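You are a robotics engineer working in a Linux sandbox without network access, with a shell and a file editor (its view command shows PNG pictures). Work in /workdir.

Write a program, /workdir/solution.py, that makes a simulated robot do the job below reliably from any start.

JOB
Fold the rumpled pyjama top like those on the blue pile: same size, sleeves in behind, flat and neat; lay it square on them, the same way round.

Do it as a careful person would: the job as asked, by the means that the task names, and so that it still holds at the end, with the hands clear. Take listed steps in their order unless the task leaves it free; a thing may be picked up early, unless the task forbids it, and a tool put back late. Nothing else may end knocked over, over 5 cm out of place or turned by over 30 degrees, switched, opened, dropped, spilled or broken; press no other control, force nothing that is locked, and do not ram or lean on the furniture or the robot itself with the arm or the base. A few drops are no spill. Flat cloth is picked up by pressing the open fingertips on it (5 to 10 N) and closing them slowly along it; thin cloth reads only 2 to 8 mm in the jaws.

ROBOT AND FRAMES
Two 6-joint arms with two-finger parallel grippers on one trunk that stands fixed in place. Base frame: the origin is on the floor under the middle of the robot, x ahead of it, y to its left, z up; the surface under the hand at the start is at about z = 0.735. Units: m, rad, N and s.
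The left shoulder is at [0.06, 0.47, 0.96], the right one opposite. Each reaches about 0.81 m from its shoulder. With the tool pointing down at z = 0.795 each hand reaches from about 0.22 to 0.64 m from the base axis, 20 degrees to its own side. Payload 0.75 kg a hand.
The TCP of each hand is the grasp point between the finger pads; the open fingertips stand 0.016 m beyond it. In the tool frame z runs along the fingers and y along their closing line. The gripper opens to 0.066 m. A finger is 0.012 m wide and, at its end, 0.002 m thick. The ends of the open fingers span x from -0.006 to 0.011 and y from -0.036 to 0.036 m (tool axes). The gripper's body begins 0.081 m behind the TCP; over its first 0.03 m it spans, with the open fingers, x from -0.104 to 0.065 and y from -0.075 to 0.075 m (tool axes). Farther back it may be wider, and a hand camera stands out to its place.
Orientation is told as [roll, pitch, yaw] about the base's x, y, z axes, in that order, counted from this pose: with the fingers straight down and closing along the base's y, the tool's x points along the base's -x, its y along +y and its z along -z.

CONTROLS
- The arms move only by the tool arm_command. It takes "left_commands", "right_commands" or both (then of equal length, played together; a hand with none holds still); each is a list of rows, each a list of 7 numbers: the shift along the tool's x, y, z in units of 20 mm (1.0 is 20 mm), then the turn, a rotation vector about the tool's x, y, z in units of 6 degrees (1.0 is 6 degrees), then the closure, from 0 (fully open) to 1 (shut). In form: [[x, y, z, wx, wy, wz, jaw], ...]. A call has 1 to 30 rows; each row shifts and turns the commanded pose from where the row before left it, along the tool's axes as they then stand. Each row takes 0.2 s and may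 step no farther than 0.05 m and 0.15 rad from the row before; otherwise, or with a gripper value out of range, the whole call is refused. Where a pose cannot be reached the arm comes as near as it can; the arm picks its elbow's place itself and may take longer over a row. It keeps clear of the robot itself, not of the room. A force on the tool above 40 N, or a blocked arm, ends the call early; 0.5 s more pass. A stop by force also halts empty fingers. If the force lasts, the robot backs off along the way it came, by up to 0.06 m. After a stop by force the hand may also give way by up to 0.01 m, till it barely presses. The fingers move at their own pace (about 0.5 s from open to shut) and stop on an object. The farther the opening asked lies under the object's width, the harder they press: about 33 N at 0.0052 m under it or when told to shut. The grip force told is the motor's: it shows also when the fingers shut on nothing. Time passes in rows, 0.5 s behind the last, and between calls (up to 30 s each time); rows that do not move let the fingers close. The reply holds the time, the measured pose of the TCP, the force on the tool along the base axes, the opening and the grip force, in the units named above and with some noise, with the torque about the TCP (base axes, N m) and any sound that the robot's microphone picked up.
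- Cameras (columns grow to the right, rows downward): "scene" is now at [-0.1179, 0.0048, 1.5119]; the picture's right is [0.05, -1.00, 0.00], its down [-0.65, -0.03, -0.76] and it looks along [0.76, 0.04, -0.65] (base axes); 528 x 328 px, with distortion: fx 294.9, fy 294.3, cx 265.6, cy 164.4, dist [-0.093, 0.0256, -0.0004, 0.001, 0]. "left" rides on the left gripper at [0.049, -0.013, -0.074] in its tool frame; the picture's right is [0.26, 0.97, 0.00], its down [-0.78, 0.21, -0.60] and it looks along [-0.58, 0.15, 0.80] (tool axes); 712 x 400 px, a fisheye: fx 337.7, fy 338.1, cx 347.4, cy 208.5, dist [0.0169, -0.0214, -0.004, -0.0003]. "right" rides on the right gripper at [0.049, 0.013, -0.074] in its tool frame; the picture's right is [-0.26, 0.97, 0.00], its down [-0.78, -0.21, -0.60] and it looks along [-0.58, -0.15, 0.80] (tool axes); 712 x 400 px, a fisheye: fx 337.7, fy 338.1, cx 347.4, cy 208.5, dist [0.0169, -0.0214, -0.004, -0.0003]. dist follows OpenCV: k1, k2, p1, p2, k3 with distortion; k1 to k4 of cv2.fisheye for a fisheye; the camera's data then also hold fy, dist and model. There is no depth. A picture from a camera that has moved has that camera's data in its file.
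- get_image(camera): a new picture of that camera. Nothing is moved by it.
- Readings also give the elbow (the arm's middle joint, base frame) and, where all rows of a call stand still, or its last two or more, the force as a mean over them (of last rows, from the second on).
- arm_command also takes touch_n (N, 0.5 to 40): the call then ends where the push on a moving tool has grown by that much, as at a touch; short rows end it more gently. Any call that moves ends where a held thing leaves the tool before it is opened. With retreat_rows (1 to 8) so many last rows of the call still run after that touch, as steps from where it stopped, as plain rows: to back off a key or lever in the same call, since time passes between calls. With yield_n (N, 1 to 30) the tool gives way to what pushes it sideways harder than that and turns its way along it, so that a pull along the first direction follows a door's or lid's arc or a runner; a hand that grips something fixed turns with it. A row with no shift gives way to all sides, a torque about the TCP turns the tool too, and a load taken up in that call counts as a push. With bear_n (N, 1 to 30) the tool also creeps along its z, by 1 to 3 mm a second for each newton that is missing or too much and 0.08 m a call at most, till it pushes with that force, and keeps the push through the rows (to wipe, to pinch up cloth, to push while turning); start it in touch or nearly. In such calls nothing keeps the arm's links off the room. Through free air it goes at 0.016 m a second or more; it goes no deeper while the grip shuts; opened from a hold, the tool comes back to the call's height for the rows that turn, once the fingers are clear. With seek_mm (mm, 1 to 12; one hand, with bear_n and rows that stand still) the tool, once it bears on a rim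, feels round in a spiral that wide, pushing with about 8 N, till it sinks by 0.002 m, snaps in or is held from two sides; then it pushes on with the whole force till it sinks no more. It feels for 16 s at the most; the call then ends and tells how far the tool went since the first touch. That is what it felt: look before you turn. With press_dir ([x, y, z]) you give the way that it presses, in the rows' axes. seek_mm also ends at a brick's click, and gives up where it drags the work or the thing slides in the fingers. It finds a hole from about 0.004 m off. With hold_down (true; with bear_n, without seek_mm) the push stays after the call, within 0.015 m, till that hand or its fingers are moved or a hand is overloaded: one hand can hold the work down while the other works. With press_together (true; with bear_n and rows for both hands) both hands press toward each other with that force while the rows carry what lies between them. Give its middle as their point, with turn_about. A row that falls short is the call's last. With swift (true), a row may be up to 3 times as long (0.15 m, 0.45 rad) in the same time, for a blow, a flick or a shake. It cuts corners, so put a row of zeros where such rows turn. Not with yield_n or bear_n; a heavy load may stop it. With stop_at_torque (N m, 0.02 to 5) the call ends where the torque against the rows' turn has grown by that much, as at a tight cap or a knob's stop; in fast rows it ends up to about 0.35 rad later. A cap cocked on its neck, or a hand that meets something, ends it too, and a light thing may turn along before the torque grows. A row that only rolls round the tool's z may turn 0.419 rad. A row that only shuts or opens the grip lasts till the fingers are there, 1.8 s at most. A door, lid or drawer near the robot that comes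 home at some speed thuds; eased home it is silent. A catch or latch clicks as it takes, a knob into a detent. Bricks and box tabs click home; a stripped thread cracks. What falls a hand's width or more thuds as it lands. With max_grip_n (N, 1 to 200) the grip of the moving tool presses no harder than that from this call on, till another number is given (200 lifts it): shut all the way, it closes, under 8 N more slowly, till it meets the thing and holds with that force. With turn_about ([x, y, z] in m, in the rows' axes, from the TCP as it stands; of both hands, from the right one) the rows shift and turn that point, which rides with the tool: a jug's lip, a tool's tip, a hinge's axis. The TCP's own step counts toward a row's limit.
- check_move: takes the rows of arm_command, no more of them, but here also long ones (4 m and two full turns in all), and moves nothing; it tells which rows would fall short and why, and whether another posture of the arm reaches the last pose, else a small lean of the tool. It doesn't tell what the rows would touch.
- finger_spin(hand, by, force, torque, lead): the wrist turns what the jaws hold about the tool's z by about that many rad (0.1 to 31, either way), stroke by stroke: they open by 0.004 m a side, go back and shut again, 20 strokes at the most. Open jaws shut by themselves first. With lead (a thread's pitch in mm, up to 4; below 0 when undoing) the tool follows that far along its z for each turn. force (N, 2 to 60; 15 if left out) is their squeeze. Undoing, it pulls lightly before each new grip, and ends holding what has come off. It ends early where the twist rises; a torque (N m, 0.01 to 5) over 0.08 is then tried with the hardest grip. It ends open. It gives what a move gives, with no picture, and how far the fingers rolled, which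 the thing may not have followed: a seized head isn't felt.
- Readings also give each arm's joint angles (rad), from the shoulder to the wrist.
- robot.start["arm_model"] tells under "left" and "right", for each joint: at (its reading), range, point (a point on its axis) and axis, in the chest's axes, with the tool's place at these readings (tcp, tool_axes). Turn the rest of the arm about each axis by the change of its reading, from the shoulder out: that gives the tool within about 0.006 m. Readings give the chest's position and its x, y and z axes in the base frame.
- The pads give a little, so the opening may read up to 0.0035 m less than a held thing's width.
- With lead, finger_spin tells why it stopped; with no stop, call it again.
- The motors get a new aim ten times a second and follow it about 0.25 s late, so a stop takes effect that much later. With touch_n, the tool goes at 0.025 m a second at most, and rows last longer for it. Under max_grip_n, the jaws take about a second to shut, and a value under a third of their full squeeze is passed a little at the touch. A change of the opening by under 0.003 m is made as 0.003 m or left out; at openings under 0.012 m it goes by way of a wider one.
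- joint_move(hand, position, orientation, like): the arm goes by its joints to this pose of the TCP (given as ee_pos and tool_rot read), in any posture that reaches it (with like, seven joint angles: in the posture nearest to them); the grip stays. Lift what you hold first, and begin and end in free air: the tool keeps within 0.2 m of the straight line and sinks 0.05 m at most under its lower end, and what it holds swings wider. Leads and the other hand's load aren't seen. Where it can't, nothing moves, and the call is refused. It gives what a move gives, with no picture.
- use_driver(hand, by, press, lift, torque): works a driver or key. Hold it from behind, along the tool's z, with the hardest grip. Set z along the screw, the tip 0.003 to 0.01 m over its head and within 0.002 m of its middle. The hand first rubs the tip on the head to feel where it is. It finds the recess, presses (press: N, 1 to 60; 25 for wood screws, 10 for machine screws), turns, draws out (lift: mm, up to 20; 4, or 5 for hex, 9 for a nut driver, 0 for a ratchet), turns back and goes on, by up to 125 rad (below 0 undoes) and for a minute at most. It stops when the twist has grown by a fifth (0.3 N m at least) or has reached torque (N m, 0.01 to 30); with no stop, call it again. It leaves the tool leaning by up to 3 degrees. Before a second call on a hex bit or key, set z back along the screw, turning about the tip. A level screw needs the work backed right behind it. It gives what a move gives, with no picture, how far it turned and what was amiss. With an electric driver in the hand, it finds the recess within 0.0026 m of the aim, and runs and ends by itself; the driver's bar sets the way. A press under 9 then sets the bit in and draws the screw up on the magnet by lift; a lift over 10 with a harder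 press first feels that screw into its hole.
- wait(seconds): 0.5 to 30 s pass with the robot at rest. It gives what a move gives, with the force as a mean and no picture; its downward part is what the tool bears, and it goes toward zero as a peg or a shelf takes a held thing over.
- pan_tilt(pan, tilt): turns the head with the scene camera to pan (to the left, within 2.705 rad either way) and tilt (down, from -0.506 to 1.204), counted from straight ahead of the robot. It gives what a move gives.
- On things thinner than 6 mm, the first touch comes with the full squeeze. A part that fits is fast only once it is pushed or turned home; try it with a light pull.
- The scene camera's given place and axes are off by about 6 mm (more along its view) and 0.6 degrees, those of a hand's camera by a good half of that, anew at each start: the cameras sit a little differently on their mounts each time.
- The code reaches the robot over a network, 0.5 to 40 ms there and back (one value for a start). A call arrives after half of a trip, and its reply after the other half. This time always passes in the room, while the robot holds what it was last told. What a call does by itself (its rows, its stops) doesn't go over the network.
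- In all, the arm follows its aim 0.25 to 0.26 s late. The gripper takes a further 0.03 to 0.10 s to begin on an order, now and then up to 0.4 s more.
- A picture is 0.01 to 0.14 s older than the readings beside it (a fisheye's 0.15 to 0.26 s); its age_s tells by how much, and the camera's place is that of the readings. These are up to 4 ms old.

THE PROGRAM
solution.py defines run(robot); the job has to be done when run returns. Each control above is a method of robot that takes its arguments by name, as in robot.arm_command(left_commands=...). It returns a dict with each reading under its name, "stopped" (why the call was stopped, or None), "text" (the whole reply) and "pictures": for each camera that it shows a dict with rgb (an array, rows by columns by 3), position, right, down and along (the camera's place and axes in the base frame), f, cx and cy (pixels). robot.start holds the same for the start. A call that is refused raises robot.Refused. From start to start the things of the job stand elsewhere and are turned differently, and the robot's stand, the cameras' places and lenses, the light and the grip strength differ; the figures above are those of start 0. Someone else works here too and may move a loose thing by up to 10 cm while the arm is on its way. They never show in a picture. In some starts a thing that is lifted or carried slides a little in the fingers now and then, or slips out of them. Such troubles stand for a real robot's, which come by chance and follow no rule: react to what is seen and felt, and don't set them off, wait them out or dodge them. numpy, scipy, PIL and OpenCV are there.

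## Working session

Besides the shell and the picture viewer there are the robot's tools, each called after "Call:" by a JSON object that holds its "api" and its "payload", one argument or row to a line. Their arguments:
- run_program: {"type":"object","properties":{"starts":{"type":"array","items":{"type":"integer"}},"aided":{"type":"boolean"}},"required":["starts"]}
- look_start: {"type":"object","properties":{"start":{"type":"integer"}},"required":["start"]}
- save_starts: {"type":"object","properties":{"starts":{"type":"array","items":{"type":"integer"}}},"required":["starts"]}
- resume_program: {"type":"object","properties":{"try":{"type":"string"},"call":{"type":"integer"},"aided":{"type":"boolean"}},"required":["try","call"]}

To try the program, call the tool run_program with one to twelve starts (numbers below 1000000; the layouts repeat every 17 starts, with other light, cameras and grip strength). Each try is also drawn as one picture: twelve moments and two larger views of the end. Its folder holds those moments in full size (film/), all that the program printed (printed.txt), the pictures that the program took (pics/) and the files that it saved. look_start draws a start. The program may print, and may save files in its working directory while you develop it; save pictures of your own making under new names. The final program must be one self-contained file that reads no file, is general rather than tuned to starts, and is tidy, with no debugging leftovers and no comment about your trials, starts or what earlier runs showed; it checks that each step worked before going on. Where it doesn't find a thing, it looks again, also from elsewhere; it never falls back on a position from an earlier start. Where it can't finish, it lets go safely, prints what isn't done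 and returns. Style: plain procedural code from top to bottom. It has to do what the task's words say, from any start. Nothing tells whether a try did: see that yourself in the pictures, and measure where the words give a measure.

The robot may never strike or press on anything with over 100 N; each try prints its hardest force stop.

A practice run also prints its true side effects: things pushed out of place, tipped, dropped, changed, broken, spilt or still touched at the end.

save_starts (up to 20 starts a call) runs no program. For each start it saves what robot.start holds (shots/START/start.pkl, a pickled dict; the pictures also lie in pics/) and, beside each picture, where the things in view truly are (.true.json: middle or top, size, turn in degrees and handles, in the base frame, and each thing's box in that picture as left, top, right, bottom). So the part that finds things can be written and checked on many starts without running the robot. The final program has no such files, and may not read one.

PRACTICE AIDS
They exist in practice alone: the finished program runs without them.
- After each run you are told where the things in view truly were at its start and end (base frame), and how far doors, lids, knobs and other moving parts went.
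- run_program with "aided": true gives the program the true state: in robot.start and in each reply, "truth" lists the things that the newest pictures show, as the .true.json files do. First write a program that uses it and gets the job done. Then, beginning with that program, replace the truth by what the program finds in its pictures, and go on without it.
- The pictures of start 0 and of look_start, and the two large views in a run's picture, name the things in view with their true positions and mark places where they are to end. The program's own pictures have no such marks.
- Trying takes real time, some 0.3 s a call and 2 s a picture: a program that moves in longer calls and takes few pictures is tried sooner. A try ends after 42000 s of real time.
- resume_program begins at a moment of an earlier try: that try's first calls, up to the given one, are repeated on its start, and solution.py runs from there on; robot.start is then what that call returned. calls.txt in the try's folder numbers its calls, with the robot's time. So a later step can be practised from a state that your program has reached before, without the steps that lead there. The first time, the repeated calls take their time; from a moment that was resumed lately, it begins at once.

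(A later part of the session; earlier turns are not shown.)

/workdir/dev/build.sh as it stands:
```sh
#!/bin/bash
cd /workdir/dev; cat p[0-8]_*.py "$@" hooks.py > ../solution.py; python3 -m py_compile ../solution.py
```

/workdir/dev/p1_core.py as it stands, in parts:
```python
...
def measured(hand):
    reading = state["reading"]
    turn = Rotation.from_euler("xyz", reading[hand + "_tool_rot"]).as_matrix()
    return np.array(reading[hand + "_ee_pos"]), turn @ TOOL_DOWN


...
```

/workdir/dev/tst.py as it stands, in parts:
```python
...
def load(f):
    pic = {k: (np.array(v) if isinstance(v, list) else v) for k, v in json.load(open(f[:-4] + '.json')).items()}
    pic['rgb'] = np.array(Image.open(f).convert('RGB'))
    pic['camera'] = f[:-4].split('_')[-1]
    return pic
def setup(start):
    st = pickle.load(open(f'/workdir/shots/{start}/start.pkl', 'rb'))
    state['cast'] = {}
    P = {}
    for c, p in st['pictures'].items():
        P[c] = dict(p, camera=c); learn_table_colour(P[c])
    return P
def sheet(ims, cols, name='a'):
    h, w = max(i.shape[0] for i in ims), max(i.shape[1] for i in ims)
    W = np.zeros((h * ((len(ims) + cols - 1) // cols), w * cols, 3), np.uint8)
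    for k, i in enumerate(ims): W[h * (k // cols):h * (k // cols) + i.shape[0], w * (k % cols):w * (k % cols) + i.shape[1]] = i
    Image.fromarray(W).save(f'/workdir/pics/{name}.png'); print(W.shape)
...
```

```bash
cd /workdir
for s in 1 2 3 4 5 6 8 9 10 11; do echo "== $s"; grep -a "refine_tip\|take_lowest\|!!\| 3  [lr]" runs/010_start$s/log.txt | sed 's/.*!! \(.\).*(row [0-9]*: \(.\{22\}\).*/ !!\1 \2/; s/.*refine.*-> / tip/; s/.*take_lowest.*-> / TAKE /; s/.*#[0-9]* 3  / /; s/ F\[.*\]//' | tr '\n' ' ' | cut -c1-520; echo; done
cat > /tmp/t.py <<'EOF'
exec(open('/workdir/dev/tst.py').read())
ims=[]
for s in [2,8,7]:
    fs=sorted(glob.glob(f'/workdir/runs/010_start{s}/pics/*scene.png'))
    for f in [fs[-4],fs[-2],fs[-1]]:
        ims.append(load(f)['rgb'])
sheet(ims,3)
EOF
python3 /tmp/t.py
```

```text
== 1
 tip[ 0.441 -0.049  1.149]  r[ 0.445 -0.044  1.185] e[-2. -2. -0.] w2.5  TAKE 0.259  !!l joint 4, 6 at its end   !!l joint 4, 6 at its end   tip[ 0.405 -0.04   1.002]  !!l joint 4, 6 at its end   l[ 0.401 -0.034  0.995] e[ 1. -1.  0.] w0.0  !!l joint 4, 6 at its end   !!l joint 4, 6 at its end   tip[0.329 0.075 0.996]  !!l joint 4, 6 at its end   l[0.302 0.13  1.004] e[-1.  0. -1.] w0.0  !!l joint 4, 6 at its end   !!l joint 4, 6 at its end   !!l joint 4, 6 at its end   tip[0.327 0.078 0.992]  !!l joint 4, 6 at its

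== 2
 tip[ 0.453 -0.057  1.207]  r[ 0.457 -0.055  1.249] e[-2. -4.  5.] w2.4  TAKE 0.204  !!l joint 4, 6 at its end   tip[ 0.46  -0.023  1.004]  !!l joint 4, 6 at its end   l[0.443 0.015 1.011] e[-0. -0. -1.] w1.5  TAKE 0.427  !!l joint 4, 6 at its end   !!l joint 4, 6 at its end   !!l joint 4, 6 at its end   !!l joint 4, 6 at its end   !!l joint 4, 6 at its end  

== 3
 tip[ 0.458 -0.     1.136]  r[0.464 0.004 1.174] e[-1. -1.  1.] w3.1  TAKE 0.264  !!l joint 4, 6 at its end   !!l joint 4, 6 at its end   tip[0.36  0.039 0.964]  !!l joint 4, 6 at its end   l[0.333 0.08  0.973] e[-0. -1. -0.] w0.0  !!l joint 4, 6 at its end   !!l joint 4, 6 at its end   !!l joint 4, 6 at its end   !!l joint 4, 6 at its end   tip[0.315 0.091 0.953]  !!l joint 4, 6 at its end   l[0.304 0.126 0.955] e[-1. -1.  1.] w0.0  !!l joint 4, 6 at its end   !!l joint 6 at its end (1   !!l joint 4, 6 at its end 

== 4
 tip[0.494 0.045 1.187]  r[0.497 0.049 1.227] e[-0. -2.  3.] w0.0  tip[0.505 0.057 1.168]  r[0.511 0.061 1.211] e[-2.  1.  6.] w0.0  tip[0.528 0.07  1.173]  r[0.531 0.073 1.215] e[-1. -1.  5.] w1.2  TAKE 0.247  TAKE None 

== 5
 tip[0.458 0.042 1.167]  r[0.462 0.042 1.205] e[-0. -3.  2.] w0.4  tip[0.45  0.055 1.163]  r[0.454 0.061 1.2  ] e[ 1. -2.  1.] w0.0  tip[0.438 0.043 1.17 ]  r[0.442 0.045 1.209] e[ 0. -3.  2.] w0.0  TAKE None 

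== 6
 tip[ 0.455 -0.062  1.149]  l[ 0.457 -0.068  1.189] e[-1.  2.  3.] w0.0  tip[ 0.428 -0.043  1.187]  l[ 0.432 -0.048  1.225] e[-1.  2.  2.] w0.0  tip[ 0.412 -0.036  1.177]  l[ 0.414 -0.04   1.217] e[-2.  2.  4.] w0.2  TAKE None 

== 8
 tip[ 0.485 -0.007  1.132]  r[ 0.487 -0.003  1.165] e[-0. -2. -4.] w2.3  TAKE 0.279  !!l joint 4, 6 at its end   !!l joint 4, 6 at its end   !!l joint 4, 6 at its end   tip[ 0.367 -0.072  0.981]  l[ 0.379 -0.074  1.   ] e[ 10.   1. -17.] w0.8  TAKE 0.439  !!l joint 4, 6 at its end   !!l joint 4, 6 at its end   !!l joint 4, 6 at its end   !!l joint 4, 6 at its end   !!l joint 6 at its end (1   !!l joint 6 at its end (1  

== 9
 tip[0.431 0.049 1.171]  l[0.435 0.045 1.21 ] e[-3.  1.  3.] w2.6  TAKE 0.237  !!r joint 4, 6 at its end   r[ 0.313 -0.089  1.022] e[-1. -5.  2.] w66.0  tip[ 0.352 -0.042  1.011]  !!r joint 4, 6 at its end   r[ 0.324 -0.071  1.02 ] e[1. 0. 1.] w0.0  !!r joint 4, 6 at its end   !!r joint 4, 6 at its end   r[ 0.331 -0.074  1.028] e[-1. -5.  8.] w65.6  tip[ 0.369 -0.026  1.012]  !!r joint 4, 6 at its end   r[ 0.356 -0.037  1.011] e[ 1. -0.  1.] w0.0  !!r joint 4, 6 at its end   !!r joint 4, 6 at its end   r[ 0.331 -0.

== 10
 tip[ 0.422 -0.039  1.163]  r[ 0.429 -0.035  1.202] e[-3. -1.  2.] w2.6  TAKE 0.239  !!l joint 4, 6 at its end   !!l joint 4, 6 at its end   tip[0.361 0.107 0.997]  l[0.36  0.106 1.025] e[-1.  3. -8.] w0.0  !!l joint 4, 6 at its end   tip[0.36  0.096 0.993]  !!l joint 4, 6 at its end   l[0.326 0.145 0.992] e[1. 1. 0.] w0.0  !!l joint 4, 6 at its end   !!l joint 4, 6 at its end   tip[0.36  0.108 0.998]  l[0.359 0.107 1.028] e[-3.  2. -7.] w0.0  TAKE None 

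== 11
 tip[0.499 0.047 1.193]  l[0.503 0.044 1.232] e[-3.  2.  3.] w1.8  TAKE 0.230  !!r joint 6 at its end (1   !!r joint 4, 6 at its end   !!r joint 4, 6 at its end   tip[ 0.336 -0.038  0.972]  !!r joint 4, 6 at its end   r[ 0.322 -0.063  0.972] e[1. 1. 1.] w0.0  !!r joint 4, 6 at its end   !!r joint 6 at its end (1   !!r joint 6 at its end (1   !!r joint 6 at its end (1   tip[ 0.346 -0.028  0.974]  !!r joint 6 at its end (1   r[ 0.322 -0.085  0.974] e[0. 0. 1.] w0.0  !!r joint 6 at its end (1   !!r joint 6 at its end 

(984, 1584, 3)
```

View /workdir/pics/a.png

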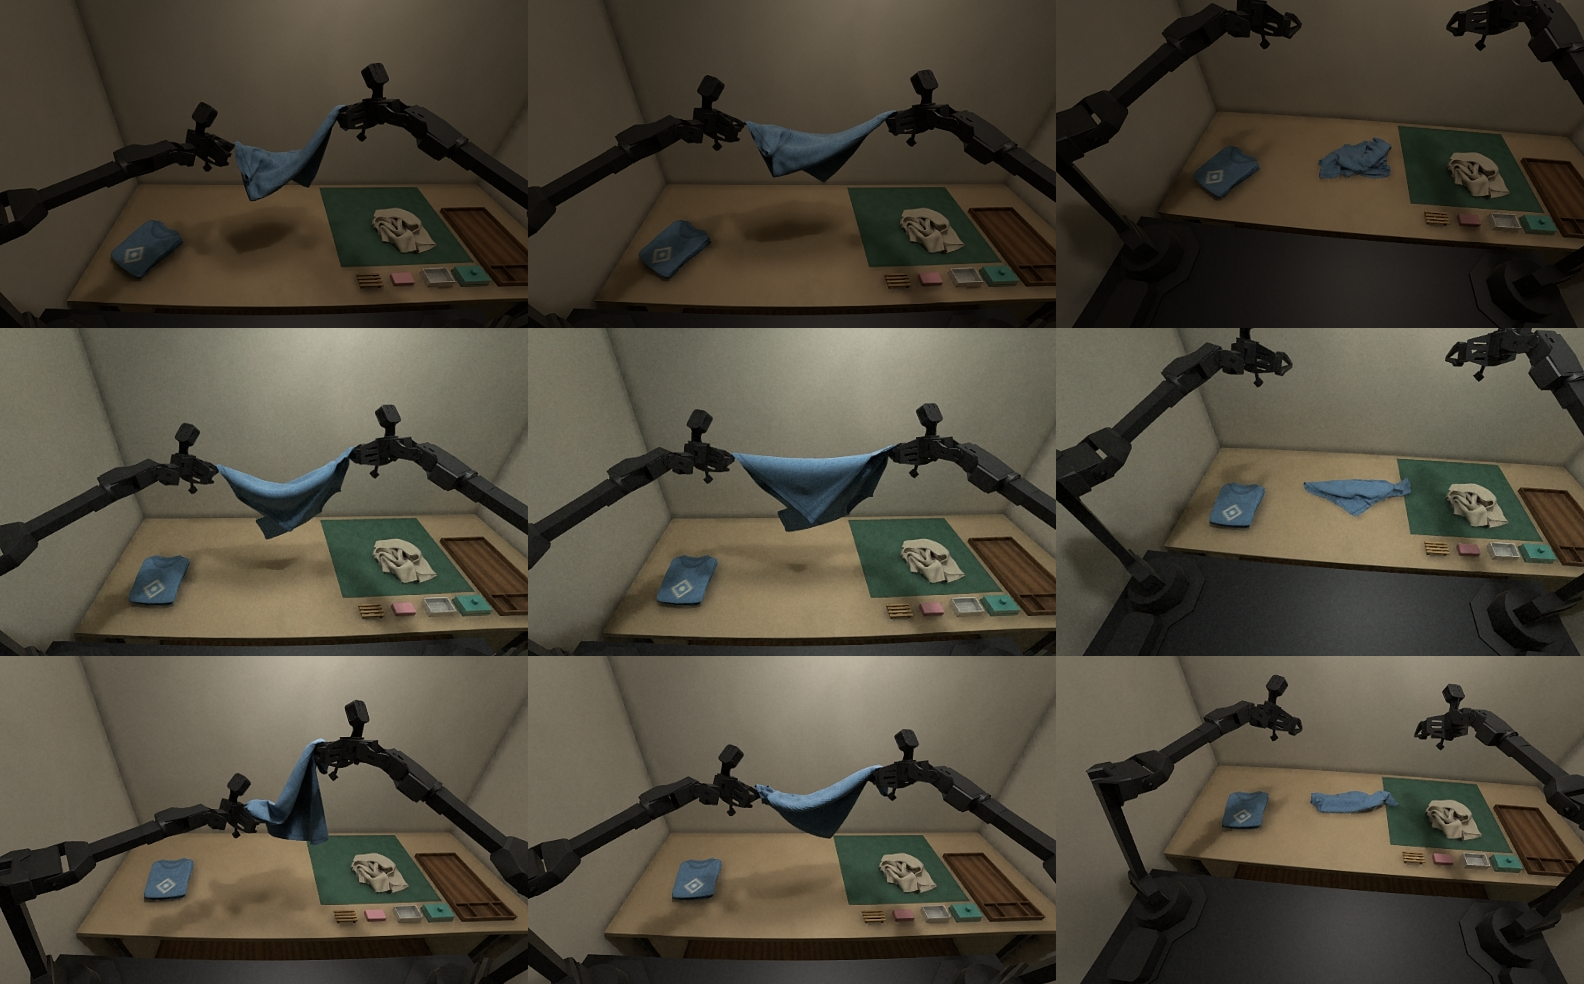

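```bash
cd /workdir; ls; ls dev; wc -l dev/*.py
```

```text
__pycache__
dev
pics
runs
shots
solution.py
start0
base0.py
base1.py
build.sh
hooks.py
mont.py
p1_core.py
p2_table.py
p3_air.py
tst.py
x1.py
   32 dev/base0.py
  163 dev/base1.py
   51 dev/hooks.py
   24 dev/mont.py
  268 dev/p1_core.py
   81 dev/p2_table.py
  128 dev/p3_air.py
   25 dev/tst.py
   29 dev/x1.py
  801 total
```

```bash
cd /workdir/dev; cat p1_core.py p2_table.py
```

```text
"""Spread a rumpled pyjama top, fold it like those on the pile and lay it on them."""
import cv2
import numpy as np
from scipy import ndimage, optimize
from scipy.spatial.transform import Rotation

HANDS = ("left", "right")
SIDE = {"left": 1.0, "right": -1.0}
OTHER = {"left": "right", "right": "left"}
SHOULDER = {"left": np.array([0.06, 0.47, 0.96]), "right": np.array([0.06, -0.47, 0.96])}
TOOL_DOWN = np.diag([-1.0, 1.0, -1.0])
UP = np.array([0.0, 0.0, 1.0])
TOOL_LENGTH = 0.2       # wrist to TCP
WRIST_REACH = 0.58      # shoulder to wrist, with the elbow still a little bent
FULL_OPENING = 0.066
TABLE_Z = 0.735

CELL = 0.002            # the map of the table: rows run along x, columns along y
MAP_X = np.arange(0.16, 0.92, CELL)
MAP_Y = np.arange(-0.50, 0.66, CELL)
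MAP_XY = np.stack(np.meshgrid(MAP_X, MAP_Y, indexing="ij"), axis=-1)

state = {}


# ---------------------------------------------------------------- geometry

def unit(v):
    return np.asarray(v, float) / (np.linalg.norm(v) + 1e-12)


def heading(v):
    return np.arctan2(v[1], v[0])


def direction(angle):
    return np.array([np.cos(angle), np.sin(angle)])


def wrap(angle):
    return (angle + np.pi) % (2 * np.pi) - np.pi


def at(xy, z):
    return np.array([xy[0], xy[1], z])


def tool_axes(yaw, tilt, roll=0.0):
    """Fingers leaning by tilt from straight down toward the heading yaw, rolled about themselves."""
    lean = Rotation.from_euler("ZY", [yaw, -tilt]).as_matrix()
    return lean @ TOOL_DOWN @ Rotation.from_euler("z", roll).as_matrix()


def arm_heading(hand, point):
    return heading(np.asarray(point)[:2] - SHOULDER[hand][:2])


def stretch(hand, point, axes):
    return np.linalg.norm(point - TOOL_LENGTH * axes[:, 2] - SHOULDER[hand])


def reaching(hand, point, tilt=0.0, yaw=None, roll=0.0, most=2.0):
    """The least leaning tool, from tilt on, with which the arm gets to the point."""
    point = np.asarray(point, float)
    yaw = arm_heading(hand, point) if yaw is None else yaw
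    while tilt < most and stretch(hand, point, tool_axes(yaw, tilt, roll)) > WRIST_REACH:
        tilt += 0.02
    return tool_axes(yaw, tilt, roll)


# ---------------------------------------------------------------- motion

def measured(hand):
    reading = state["reading"]
    turn = Rotation.from_euler("xyz", reading[hand + "_tool_rot"]).as_matrix()
    return np.array(reading[hand + "_ee_pos"]), turn @ TOOL_DOWN


def place(hand):
    return state["aim"][hand][0]


def axes_of(hand):
    return state["aim"][hand][1]


def holding(hand):
    return state["jaw"][hand] == 1.0 and state["reading"][hand + "_width"] > 0.0006


def closure(opening):
    return 1.0 - opening / FULL_OPENING


def play(paths, **options):
    """Run one row for each (point, axes, closure) of the hands' paths; True if all were run."""
    count = len(next(iter(paths.values())))
    for first in range(0, count, 30):
        commands = {}
        for hand, path in paths.items():
            point, axes = state["aim"][hand]
            rows = []
            for next_point, next_axes, jaw in path[first:first + 30]:
                shift = axes.T @ (next_point - point) / 0.02
                turn = Rotation.from_matrix(axes.T @ next_axes).as_rotvec() / np.radians(6)
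                rows.append([float(v) for v in (*shift, *turn, jaw)])
                point, axes = next_point, next_axes
            commands[hand + "_commands"] = rows
            state["aim"][hand] = (point, axes)
            state["jaw"][hand] = jaw
        reply = state["reading"] = state["robot"].arm_command(**commands, **options)
        if reply["stopped"] or "out of reach" in reply["text"]:
            for hand in paths:
                state["aim"][hand] = measured(hand)
            return False
    return True


def within_reach(hand, point, axes):
    """The pose itself, or the nearest one that the arm can take."""
    outward = unit(point - SHOULDER[hand])
    for _ in range(40):
        if stretch(hand, point, axes) <= WRIST_REACH + 0.012:
            return point, axes
        axes = Rotation.from_rotvec(0.01 * unit(np.cross(axes[:, 2], outward))).as_matrix() @ axes
    return point - outward * (stretch(hand, point, axes) - WRIST_REACH - 0.012), axes


def follow(*legs, step=0.045, rest=0, **options):
    """Move through waypoints; each leg maps a hand to (point, axes) or (point, axes, closure)."""
    hands = [hand for hand in HANDS if any(hand in leg for leg in legs)]
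    last = {hand: (*state["aim"][hand], state["jaw"][hand]) for hand in hands}
    paths = {hand: [] for hand in hands}
    for leg in legs:
        goals, turns, count = {}, {}, 1
        for hand in hands:
            goal = leg.get(hand, last[hand])
            goals[hand] = (np.asarray(goal[0], float), goal[1], goal[2] if len(goal) > 2 else last[hand][2])
            turns[hand] = Rotation.from_matrix(last[hand][1].T @ goal[1]).as_rotvec()
            way = np.linalg.norm(goals[hand][0] - last[hand][0])
            count = max(count, int(np.ceil(way / step)), int(np.ceil(np.linalg.norm(turns[hand]) / 0.11)))
        for hand in hands:
            (point, axes, jaw), (end, _, end_jaw) = last[hand], goals[hand]
            for share in np.arange(1, count + 1) / count:
                turned = axes @ Rotation.from_rotvec(turns[hand] * share).as_matrix()
                pose = within_reach(hand, point + (end - point) * share, turned)
                paths[hand].append((*pose, end_jaw if share == 1 else jaw + (end_jaw - jaw) * share))
        last = goals
    return play({hand: small_steps(hand, path) + path[-1:] * rest for hand, path in paths.items()}, **options)


def small_steps(hand, path):
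    """The path with every row cut down to what one row may do."""
    point, axes = state["aim"][hand]
    result = []
    for goal, goal_axes, jaw in path:
        turn = Rotation.from_matrix(axes.T @ goal_axes).as_rotvec()
        point = point + (goal - point) * min(1.0, 0.0495 / (np.linalg.norm(goal - point) + 1e-9))
        axes = axes @ Rotation.from_rotvec(turn * min(1.0, 0.148 / (np.linalg.norm(turn) + 1e-9))).as_matrix()
        result.append((point, axes, jaw))
    return result


def set_jaws(hands, jaw, rows=2, **options):
    """Open or shut at a steady pace; the slight wiggle keeps each row at its usual length."""
    paths = {}
    for hand in hands:
        point, axes = state["aim"][hand]
        paths[hand] = [(point + axes[:, 0] * 0.0002 * (k % 2), axes, float(value))
                       for k, value in zip(range(rows, 0, -1), np.linspace(state["jaw"][hand], jaw, rows + 1)[1:])]
    return play(paths, **options)


def parked(hand):
    point = np.array([0.24, SIDE[hand] * 0.50, 1.03])
    return point, reaching(hand, point, 0.3), 0.0


def turn_head(pan, tilt):
    if state.get("head") != (pan, tilt):
        state["reading"] = state["robot"].pan_tilt(pan=pan, tilt=tilt)
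        state["head"] = (pan, tilt)


# ---------------------------------------------------------------- pictures

def picture(camera):
    pic = dict(state["robot"].get_image(camera=camera)["pictures"][camera])
    pic["camera"] = camera
    return pic


def camera_axes(pic):
    return np.stack([pic["right"], pic["down"], pic["along"]])


def project(pic, points):
    """Pixels (column, row) of points in the base frame."""
    local = (np.asarray(points, float) - pic["position"]) @ camera_axes(pic).T
    x, y, z = local[..., 0], local[..., 1], local[..., 2]
    k = pic["dist"]
    if pic["model"] == "fisheye":
        radius = np.hypot(x, y) + 1e-9
        angle = np.minimum(np.arctan2(radius, z), 1.4)
        scale = angle * (1 + k[0] * angle ** 2 + k[1] * angle ** 4 + k[2] * angle ** 6 + k[3] * angle ** 8) / radius
        u, v = x * scale, y * scale
    else:
        x, y = x / np.maximum(z, 1e-3), y / np.maximum(z, 1e-3)
        r2 = np.minimum(x * x + y * y, 2.0)
        scale = 1 + k[0] * r2 + k[1] * r2 ** 2 + k[4] * r2 ** 3
        u = x * scale + 2 * k[2] * x * y + k[3] * (r2 + 2 * x * x)
        v = y * scale + k[2] * (r2 + 2 * y * y) + 2 * k[3] * x * y
    return np.stack([pic["f"] * u + pic["cx"], pic["fy"] * v + pic["cy"]], axis=-1)


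def rays(pic, pixels):
    """Unit directions in the base frame through pixels (column, row)."""
    lens = np.array([[pic["f"], 0, pic["cx"]], [0, pic["fy"], pic["cy"]], [0, 0, 1.0]])
    undistort = cv2.fisheye.undistortPoints if pic["model"] == "fisheye" else cv2.undistortPoints
    flat = undistort(np.asarray(pixels, float).reshape(-1, 1, 2), lens, np.asarray(pic["dist"], float))[:, 0]
    result = np.column_stack([flat, np.ones(len(flat))]) @ camera_axes(pic)
    return result / np.linalg.norm(result, axis=1, keepdims=True)


def sample(pic, image, points, outside=0.0):
    """The image's values at the pixels of an array of points."""
    pixels = project(pic, points).astype(np.float32)
    shape = pixels.shape[:-1]
    pixels = pixels.reshape(shape[0], -1, 2)
    values = cv2.remap(image.astype(np.float32), pixels[..., 0], pixels[..., 1], cv2.INTER_LINEAR,
                       borderValue=outside)
    return values.reshape(shape + image.shape[2:])


def map_points(z):
    return np.dstack([MAP_XY, np.full(MAP_XY.shape[:2], z)])


def hues(pic):
    """Blue against red and against green, as logarithms, and the brightness."""
    rgb = cv2.GaussianBlur(pic["rgb"].astype(np.float32), (0, 0), 0.7 if pic["camera"] == "scene" else 1.3) + 4
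    return np.log(rgb[..., 2] / rgb[..., 0]), np.log(rgb[..., 2] / rgb[..., 1]), rgb.mean(axis=2)


def learn_table_colour(pic):
    """Each camera has its own colour cast; the bare table serves as its grey card."""
    values = sample(pic, np.dstack(hues(pic)), map_points(TABLE_Z)[80:280:3, 130:500:3]).reshape(-1, 3)
    values = values[values[:, 2] > 0.6 * np.percentile(values[:, 2], 90)]
    warm = values[values[:, 0] < np.percentile(values[:, 0], 20) + 0.12]
    state["cast"][pic["camera"]] = np.median(warm[:, :2], axis=0)


def blueness(pic):
    """About 0 on the table, the wall and the mat, 0.5 on the cloth's outline and 1 on the cloth."""
    red, green, _ = hues(pic)
    cast = state["cast"][pic["camera"]]
    return np.minimum((red - cast[0]) / 0.92, (green - cast[1] - 0.05) / 0.43)


def cloth_pixels(pic):
    blue = blueness(pic)
    sure = ndimage.binary_opening(blue > 0.68, np.ones((2, 2)))
    return ndimage.binary_dilation(sure, iterations=3 if pic["camera"] == "scene" else 8, mask=blue > 0.5)


def largest(mask):
    labels, count = ndimage.label(mask)
    return labels == 1 + np.argmax(np.bincount(labels.ravel())[1:]) if count else mask


# ---------------------------------------------------------------- the table and the pile

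PILE_SIZE = np.array([0.229, 0.189])    # along and across a folded top
PILE_TOP = TABLE_Z + 0.042


def table_picture():
    turn_head(0.1, 0.85)
    return picture("scene")


def cloth_map(pic, z):
    """Where the plane at height z looks blue, prints and creases included."""
    points = map_points(z)
    blue = sample(pic, blueness(pic), points)
    sure = ndimage.binary_opening(blue > 0.72, np.ones((3, 3))) & (MAP_XY[..., 0] > state.get("edge", 0.0) - 0.03)
    mask = ndimage.binary_dilation(sure, iterations=6, mask=blue > 0.52)
    holes, count = ndimage.label(ndimage.binary_fill_holes(mask) & ~mask)
    small = np.bincount(holes.ravel()) < 0.007 / CELL ** 2
    return mask | (small[holes] & (holes > 0)), blue


def print_map(mask, blue):
    """The pale print within the cloth."""
    return ndimage.binary_erosion(mask, iterations=5) & (blue < 0.62)


def find_front_edge(pic):
    red, _, light = (sample(pic, layer, map_points(TABLE_Z))[:, 140:330] for layer in hues(pic))
    bare = (np.abs(red - state["cast"]["scene"][0]) < 0.2) & (light > 0.5 * np.median(light))
    return MAP_X[np.argmax(bare.mean(axis=1) > 0.5)]


def box_coordinates(centre, angle, points=MAP_XY):
    offset = points - centre
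    return offset @ direction(angle), offset @ direction(angle + np.pi / 2)


def find_pile(pic):
    """Middle of the pile's top and the heading of its collar: a blue rectangle with the print on one half."""
    mask, blue = cloth_map(pic, PILE_TOP)
    layers = [layer[::2, ::2].astype(np.float32) for layer in (mask, print_map(mask, blue))]
    grid = np.stack(np.meshgrid(*[np.arange(-45, 46) * 2 * CELL] * 2, indexing="ij"), axis=-1)
    best = (-np.inf,)
    for angle in np.radians(np.arange(0, 360, 5)):
        along, across = box_coordinates(0.0, angle, grid)
        outside = np.maximum(np.abs(along) - PILE_SIZE[0] / 2, np.abs(across) - PILE_SIZE[1] / 2)
        rim, band = (outside < 0) & (outside > -0.025), (outside > 0.008) & (outside < 0.03)
        spot = np.abs(along + 0.05) + np.abs(across) < 0.05
        kernels = rim / rim.sum() - band / band.sum(), spot / spot.sum()
        score = sum(cv2.filter2D(layer, -1, kernel.astype(np.float32), borderType=cv2.BORDER_CONSTANT)
                    for layer, kernel in zip(layers, kernels))
        row, column = np.unravel_index(score.argmax(), score.shape)
        best = max(best, (score.max(), MAP_X[2 * row], MAP_Y[2 * column], wrap(angle)))
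    return {"score": best[0], "centre": np.array(best[1:3]), "angle": best[3]}


def pile_shadow(pic, pile, z, margin):
    """The part of the plane at height z that the pile hides from the camera."""
    hidden = np.zeros(MAP_XY.shape[:2], bool)
    eye = pic["position"]
    for level in np.linspace(TABLE_Z, PILE_TOP, 4):
        seen = eye[:2] + (MAP_XY - eye[:2]) * (eye[2] - level) / (eye[2] - z)
        along, across = box_coordinates(pile["centre"], pile["angle"], seen)
        hidden |= (np.abs(along) < PILE_SIZE[0] / 2 + margin) & (np.abs(across) < PILE_SIZE[1] / 2 + margin)
    return hidden


def survey(z=TABLE_Z + 0.005):
    """Look at the table: the picture, the outline of the loose top and its print."""
    pic = table_picture()
    state.setdefault("edge", find_front_edge(pic))
    pile = find_pile(pic)
    if "pile" not in state or pile["score"] > 0.9:
        state["pile"] = pile
    mask, blue = cloth_map(pic, z)
    mask &= ~pile_shadow(pic, state["pile"], z, 0.012)
    mask = largest(ndimage.binary_opening(mask, np.ones((3, 3))))
    return pic, mask, print_map(mask, blue)
```

```bash
cd /workdir/dev; cat p3_air.py x1.py hooks.py build.sh tst.py mont.py
```

```text
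# ---------------------------------------------------------------- shaking out the heap

def pick_heap():
    """Take a shallow hold in the middle of whatever lies there; the hand that has it, or None."""
    for height in (0.045, 0.025, 0.012):
        follow({hand: parked(hand) for hand in HANDS})
        _, mask, _ = survey(TABLE_Z + height / 2)
        if mask.sum() * CELL ** 2 < 0.008:
            continue
        depth = ndimage.distance_transform_edt(mask)
        spot = MAP_XY[np.unravel_index(depth.argmax(), depth.shape)]
        hand = "left" if spot[1] > 0 else "right"
        point = at(spot, TABLE_Z + height - 0.008)
        axes = reaching(hand, point + 0.05 * UP)
        follow({hand: (point + 0.13 * UP, axes)}, {hand: (point + 0.05 * UP, axes)})
        follow({hand: (point, axes)}, step=0.03)
        set_jaws([hand], 1.0, 4)
        if holding(hand):
            follow({hand: (point + 0.15 * UP, axes)}, {hand: hang_pose(hand)})
            if holding(hand):
                return hand
        set_jaws([hand], 0.0)
        follow({hand: (place(hand) + 0.12 * UP, axes_of(hand))})
    return None


def hang_pose(hand):
    point = np.array([0.42, SIDE[hand] * 0.03, 1.43])
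    return point, reaching(hand, point, 1.4)


def hanging_pixels(pic):
    """In a hand's picture: the cloth, which is dim from below, and what is too dark to tell."""
    red, _, light = hues(pic)
    cloth = ndimage.binary_opening(red - state["cast"][pic["camera"]][0] > 0.42, np.ones((5, 5)))
    return cloth, light < 0.38 * np.percentile(light, 75)


def hanging_bottom(holder):
    """Rough height of the lower end of what hangs from the hand."""
    turn_head(0.0, 0.6)
    pic = picture("scene")
    top = measured(holder)[0]
    grid = np.stack(np.meshgrid([0.02], np.arange(-0.15, 0.15, 0.004), np.arange(0, -0.66, -0.004),
                                indexing="ij"), axis=-1)[0] + top
    labels, _ = ndimage.label(ndimage.binary_closing(sample(pic, cloth_pixels(pic), grid) > 0.5, iterations=2))
    upper = labels[:, 10:40]
    if not upper.any():
        return None
    return grid[labels == np.bincount(upper[upper > 0]).argmax()][:, 2].min() + 0.02


def lowest_point(views, axis, bottom):
    """Carve the hanging cloth out of several views and give the middle of its lowest part."""
    steps = np.arange(-0.14, 0.14, 0.005)
    grid = np.stack(np.meshgrid(np.arange(bottom - 0.1, bottom + 0.12, 0.004), steps + axis[0], steps + axis[1],
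                                indexing="ij"), axis=-1)[..., [1, 2, 0]]
    seen, free = 0, False
    for pic in views:
        cloth, dark = hanging_pixels(pic)
        seen = seen + (sample(pic, cloth, grid) > 0.5)
        free = free | (sample(pic, ndimage.binary_dilation(cloth | dark, iterations=4), grid, 1.0) < 0.5)
    solid = largest((seen >= 2) & ~free)
    if solid.sum() < 200:
        return None
    first = np.argmax(solid.sum(axis=(1, 2)) >= 4)
    return at(grid[first:first + 3][largest(solid[first:first + 3])].mean(axis=0), grid[first, 0, 0, 2])


def refine_tip(pic, tip):
    """The lowest cloth close to the expected tip, at the tip's distance."""
    ahead = unit((tip - pic["position"]) * [1, 1, 0])
    rise, aside = np.meshgrid(np.arange(-0.035, 0.035, 0.001), np.arange(-0.03, 0.03, 0.001), indexing="ij")
    grid = tip + rise[..., None] * UP + aside[..., None] * np.cross(UP, ahead)
    cloth = largest(sample(pic, hanging_pixels(pic)[0], grid) > 0.5)
    if cloth.sum() < 100:
        return tip
    first = np.argmax(cloth.any(axis=1))
    return at(grid[first:first + 20][cloth[first:first + 20]].mean(axis=0), grid[first, 0, 2])


def take_lowest(holder):
    """With the free hand, take the lowest tip of what hangs from the holder; the length between them, or None."""
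    hand = OTHER[holder]
    for _ in range(3):
        bottom = hanging_bottom(holder) if holding(holder) else None
        if bottom is None:
            return None
        axis = measured(holder)[0] + 0.02 * measured(holder)[1][:, 2]
        yaw, views = arm_heading(hand, axis), []
        for turn in (-0.45, 0.45, 0.0):
            point = at(axis[:2] - 0.19 * direction(yaw + turn), max(bottom, 0.85) + 0.02)
            follow({hand: (point, tool_axes(yaw + turn, 1.25), 0.0)}, rest=1)
            views.append(picture(hand))
        tip = lowest_point(views, axis, bottom)
        if tip is None:
            continue
        axes = tool_axes(arm_heading(hand, tip), 1.25)
        below = tip - 0.012 * UP
        follow({hand: (below - 0.06 * axes[:, 2], axes)}, rest=1)
        tip = refine_tip(picture(hand), tip)
        slip = (place(hand) - measured(hand)[0]) * [1, 1, 0]
        grip = tip + slip + 0.004 * axes[:, 2] + 0.038 * UP
        follow({hand: (grip - 0.055 * UP, axes)}, {hand: (grip, axes)}, step=0.028)
        set_jaws([hand], 1.0, 3)
        if holding(hand):
            return np.linalg.norm(measured(hand)[0] - measured(holder)[0])
        follow({hand: (grip - 0.05 * UP, axes, 0.0)}, {hand: (grip - 0.05 * UP - 0.15 * axes[:, 2], axes)})
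    return None


def abreast(x, y, z, gap, tilt):
    """Both hands side by side, gap apart."""
    points = {hand: np.array([x, y + SIDE[hand] * gap / 2, z]) for hand in HANDS}
    return {hand: (point, reaching(hand, point, tilt)) for hand, point in points.items()}


def hand_over(giver, length):
    """Let go with one hand, so that the cloth swings down clear of the other and then hangs from it."""
    taker = OTHER[giver]
    follow(abreast(0.43, 0.0, 1.27, 0.85 * length, 1.3))
    set_jaws([giver], 0.0)
    point, axes = state["aim"][giver]
    follow({giver: (point - 0.1 * axes[:, 2], tool_axes(arm_heading(giver, point), 0.9))},
           {giver: (point - 0.15 * axes[:, 2] - 0.15 * UP, axes), taker: hang_pose(taker)}, rest=2)
    return taker


def begin(robot):
    state.clear()
    state.update(robot=robot, reading=robot.start, cast={}, jaw={hand: 0.0 for hand in HANDS})
    state["aim"] = {hand: measured(hand) for hand in HANDS}
    for camera, pic in robot.start["pictures"].items():
        learn_table_colour(dict(pic, camera=camera))


TRACE = ['pick_heap', 'find_pile', 'find_front_edge', 'hanging_bottom', 'lowest_point', 'refine_tip', 'take_lowest']
def run(robot):
    begin(robot)
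    holder = pick_heap()
    length = take_lowest(holder)
    holder = hand_over(holder, length)
    length = take_lowest(holder)
    y0 = -0.05
    follow(abreast(0.5, y0, 1.25, length - 0.03, 1.2), rest=1)
    picture('scene')
    for extra in (0.0, 0.02):
        follow(abreast(0.5, y0, 1.25, length + extra, 1.2), rest=1)
        picture('scene')
    gap = length + 0.01
    e = state['edge']
    follow(abreast(0.7, y0, 1.15, gap, 1.0), abreast(0.58, y0, 0.98, gap, 0.9), abreast(e + 0.13, y0, 0.82, gap, 0.7), abreast(e + 0.06, y0, 0.79, gap, 0.6))
    set_jaws(HANDS, 0.0)
    follow({h: (place(h) + [0, SIDE[h] * 0.02, 0.1], axes_of(h)) for h in HANDS}, {h: parked(h) for h in HANDS})
    survey()


# ======== dev hooks
import time as _time, pickle as _pickle
_LOG = open('log.txt', 'w')
_T0 = _time.time()
np.set_printoptions(precision=3, suppress=True, linewidth=220)
def note(*a):
    print(f"{state['reading']['t']:6.1f} {_time.time()-_T0:5.0f}", *a, file=_LOG, flush=True)
def _short(v):
    if isinstance(v, np.ndarray): return str(v) if v.size < 10 else f'<{v.shape}>'
    if isinstance(v, dict): return '<pic>' if 'rgb' in v else '{' + ', '.join(f'{k}:{_short(x)}' for k, x in v.items()) + '}'
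    if isinstance(v, (list, tuple)): return '(' + ', '.join(_short(x) for x in v[:8]) + ')'
    if isinstance(v, (float, np.floating)): return f'{v:.3f}'
    return str(v)
def _trace(name):
    f = globals()[name]
    def g(*a, **k):
        r = f(*a, **k)
        note('<', name, _short(a)[:150], '->', _short(r)[:400])
        return r
    globals()[name] = g
class _Spy:
    def __init__(self, robot): self.robot, self.start, self.Refused, self.n = robot, robot.start, robot.Refused, 0
    def __getattr__(self, name):
        def call(**k):
            r = getattr(self.robot, name)(**k); self.n += 1
            if name == 'get_image':
                T = [t for t in r.get('truth', []) if 'rumpled py' in t['name']]
                if T: state['truth'] = T[0]
                import glob, os
                last = sorted(glob.glob('pics/*' + k['camera'] + '.png'))[-1:]
                note(f'  #{self.n} pic', [os.path.basename(x)[:-4] for x in last], *([T[0].get('own_corners'), T[0].get('neck'), T[0].get('lies_open')] if T else []))
            elif name == 'arm_command':
                s = ''
                for h in HANDS:
                    if h + '_commands' in k:
                        p = np.array(r[h + '_ee_pos'])
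                        s += f" {h[0]}{p} e{np.round((p - state['aim'][h][0]) * 1000)} F{np.round(r[h + '_contact_force'])} w{r[h + '_width'] * 1000:.1f}"
                extra = [l for l in r['text'].split('\n') if not l.startswith(('left_', 'right_', 'chest', 'head', 't:', 'left joints', 'right joints', 'stops so'))]
                state['reading'] = r
                note(f'  #{self.n}', len(next(v for q, v in k.items() if 'commands' in q)), s, *(['!!'] + extra if extra else []))
            return r
        return call
_run = run
def run(robot):
    for n in TRACE: _trace(n)
    try:
        _run(_Spy(robot))
    finally:
        _pickle.dump({k: v for k, v in state.items() if k != 'robot'}, open('state.pkl', 'wb'))
#!/bin/bash
cd /workdir/dev; cat p[0-8]_*.py "$@" hooks.py > ../solution.py; python3 -m py_compile ../solution.py
import sys, json, glob, pickle, numpy as np, cv2
from PIL import Image
np.set_printoptions(precision=3, suppress=True, linewidth=200)
for _f in sorted(glob.glob('/workdir/dev/p[0-9]_*.py')): exec(compile(open(_f).read(), _f, 'exec'))
def load(f):
    pic = {k: (np.array(v) if isinstance(v, list) else v) for k, v in json.load(open(f[:-4] + '.json')).items()}
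    pic['rgb'] = np.array(Image.open(f).convert('RGB'))
    pic['camera'] = f[:-4].split('_')[-1]
    return pic
def setup(start):
    st = pickle.load(open(f'/workdir/shots/{start}/start.pkl', 'rb'))
    state['cast'] = {}
    P = {}
    for c, p in st['pictures'].items():
        P[c] = dict(p, camera=c); learn_table_colour(P[c])
    return P
def sheet(ims, cols, name='a'):
    h, w = max(i.shape[0] for i in ims), max(i.shape[1] for i in ims)
    W = np.zeros((h * ((len(ims) + cols - 1) // cols), w * cols, 3), np.uint8)
    for k, i in enumerate(ims): W[h * (k // cols):h * (k // cols) + i.shape[0], w * (k % cols):w * (k % cols) + i.shape[1]] = i
    Image.fromarray(W).save(f'/workdir/pics/{name}.png'); print(W.shape)
def outline(img, m, col=(255, 0, 0)):
    img = np.ascontiguousarray(img).astype(np.uint8)
    cv2.drawContours(img, cv2.findContours(m.astype(np.uint8), cv2.RETR_LIST, cv2.CHAIN_APPROX_NONE)[0], -1, col, 1)
    return img
import sys, glob, os
from PIL import Image, ImageDraw
# usage: mont.py run cams first last [crop x0,y0,x1,y1] [scale] [cols]
run = sorted(glob.glob(f'/workdir/runs/{int(sys.argv[1]):03d}_*'))[0]
cams = sys.argv[2].split(',') if len(sys.argv) > 2 else ['scene']
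a = int(sys.argv[3]) if len(sys.argv) > 3 else 1
b = int(sys.argv[4]) if len(sys.argv) > 4 else 9999
crop = tuple(map(int, sys.argv[5].split(','))) if len(sys.argv) > 5 and sys.argv[5] != '-' else None
sc = float(sys.argv[6]) if len(sys.argv) > 6 else 1
fs = [f for f in sorted(glob.glob(run + '/pics/*.png')) if a <= int(os.path.basename(f).split('_')[0]) <= b and any(c in os.path.basename(f) for c in cams)]
ims = []
for f in fs:
    im = Image.open(f).convert('RGB')
    if 'scene' not in f: im = im.rotate(180)
    elif crop: im = im.crop(crop)
    s = sc if 'scene' in f or 'scene' not in cams else 0.75
    im = im.resize((int(im.width * s), int(im.height * s)), Image.LANCZOS)
    ImageDraw.Draw(im).text((2, 2), os.path.basename(f)[:-4], fill='yellow')
    ims.append(im)
w, h = max(i.width for i in ims), max(i.height for i in ims)
cols = int(sys.argv[7]) if len(sys.argv) > 7 else max(1, min(len(ims), 1650 // w))
W = Image.new('RGB', (w * cols, h * ((len(ims) + cols - 1) // cols)))
for i, im in enumerate(ims): W.paste(im, (w * (i % cols), h * (i // cols)))
W.save('/workdir/pics/a.png'); print(W.size, len(ims))
```

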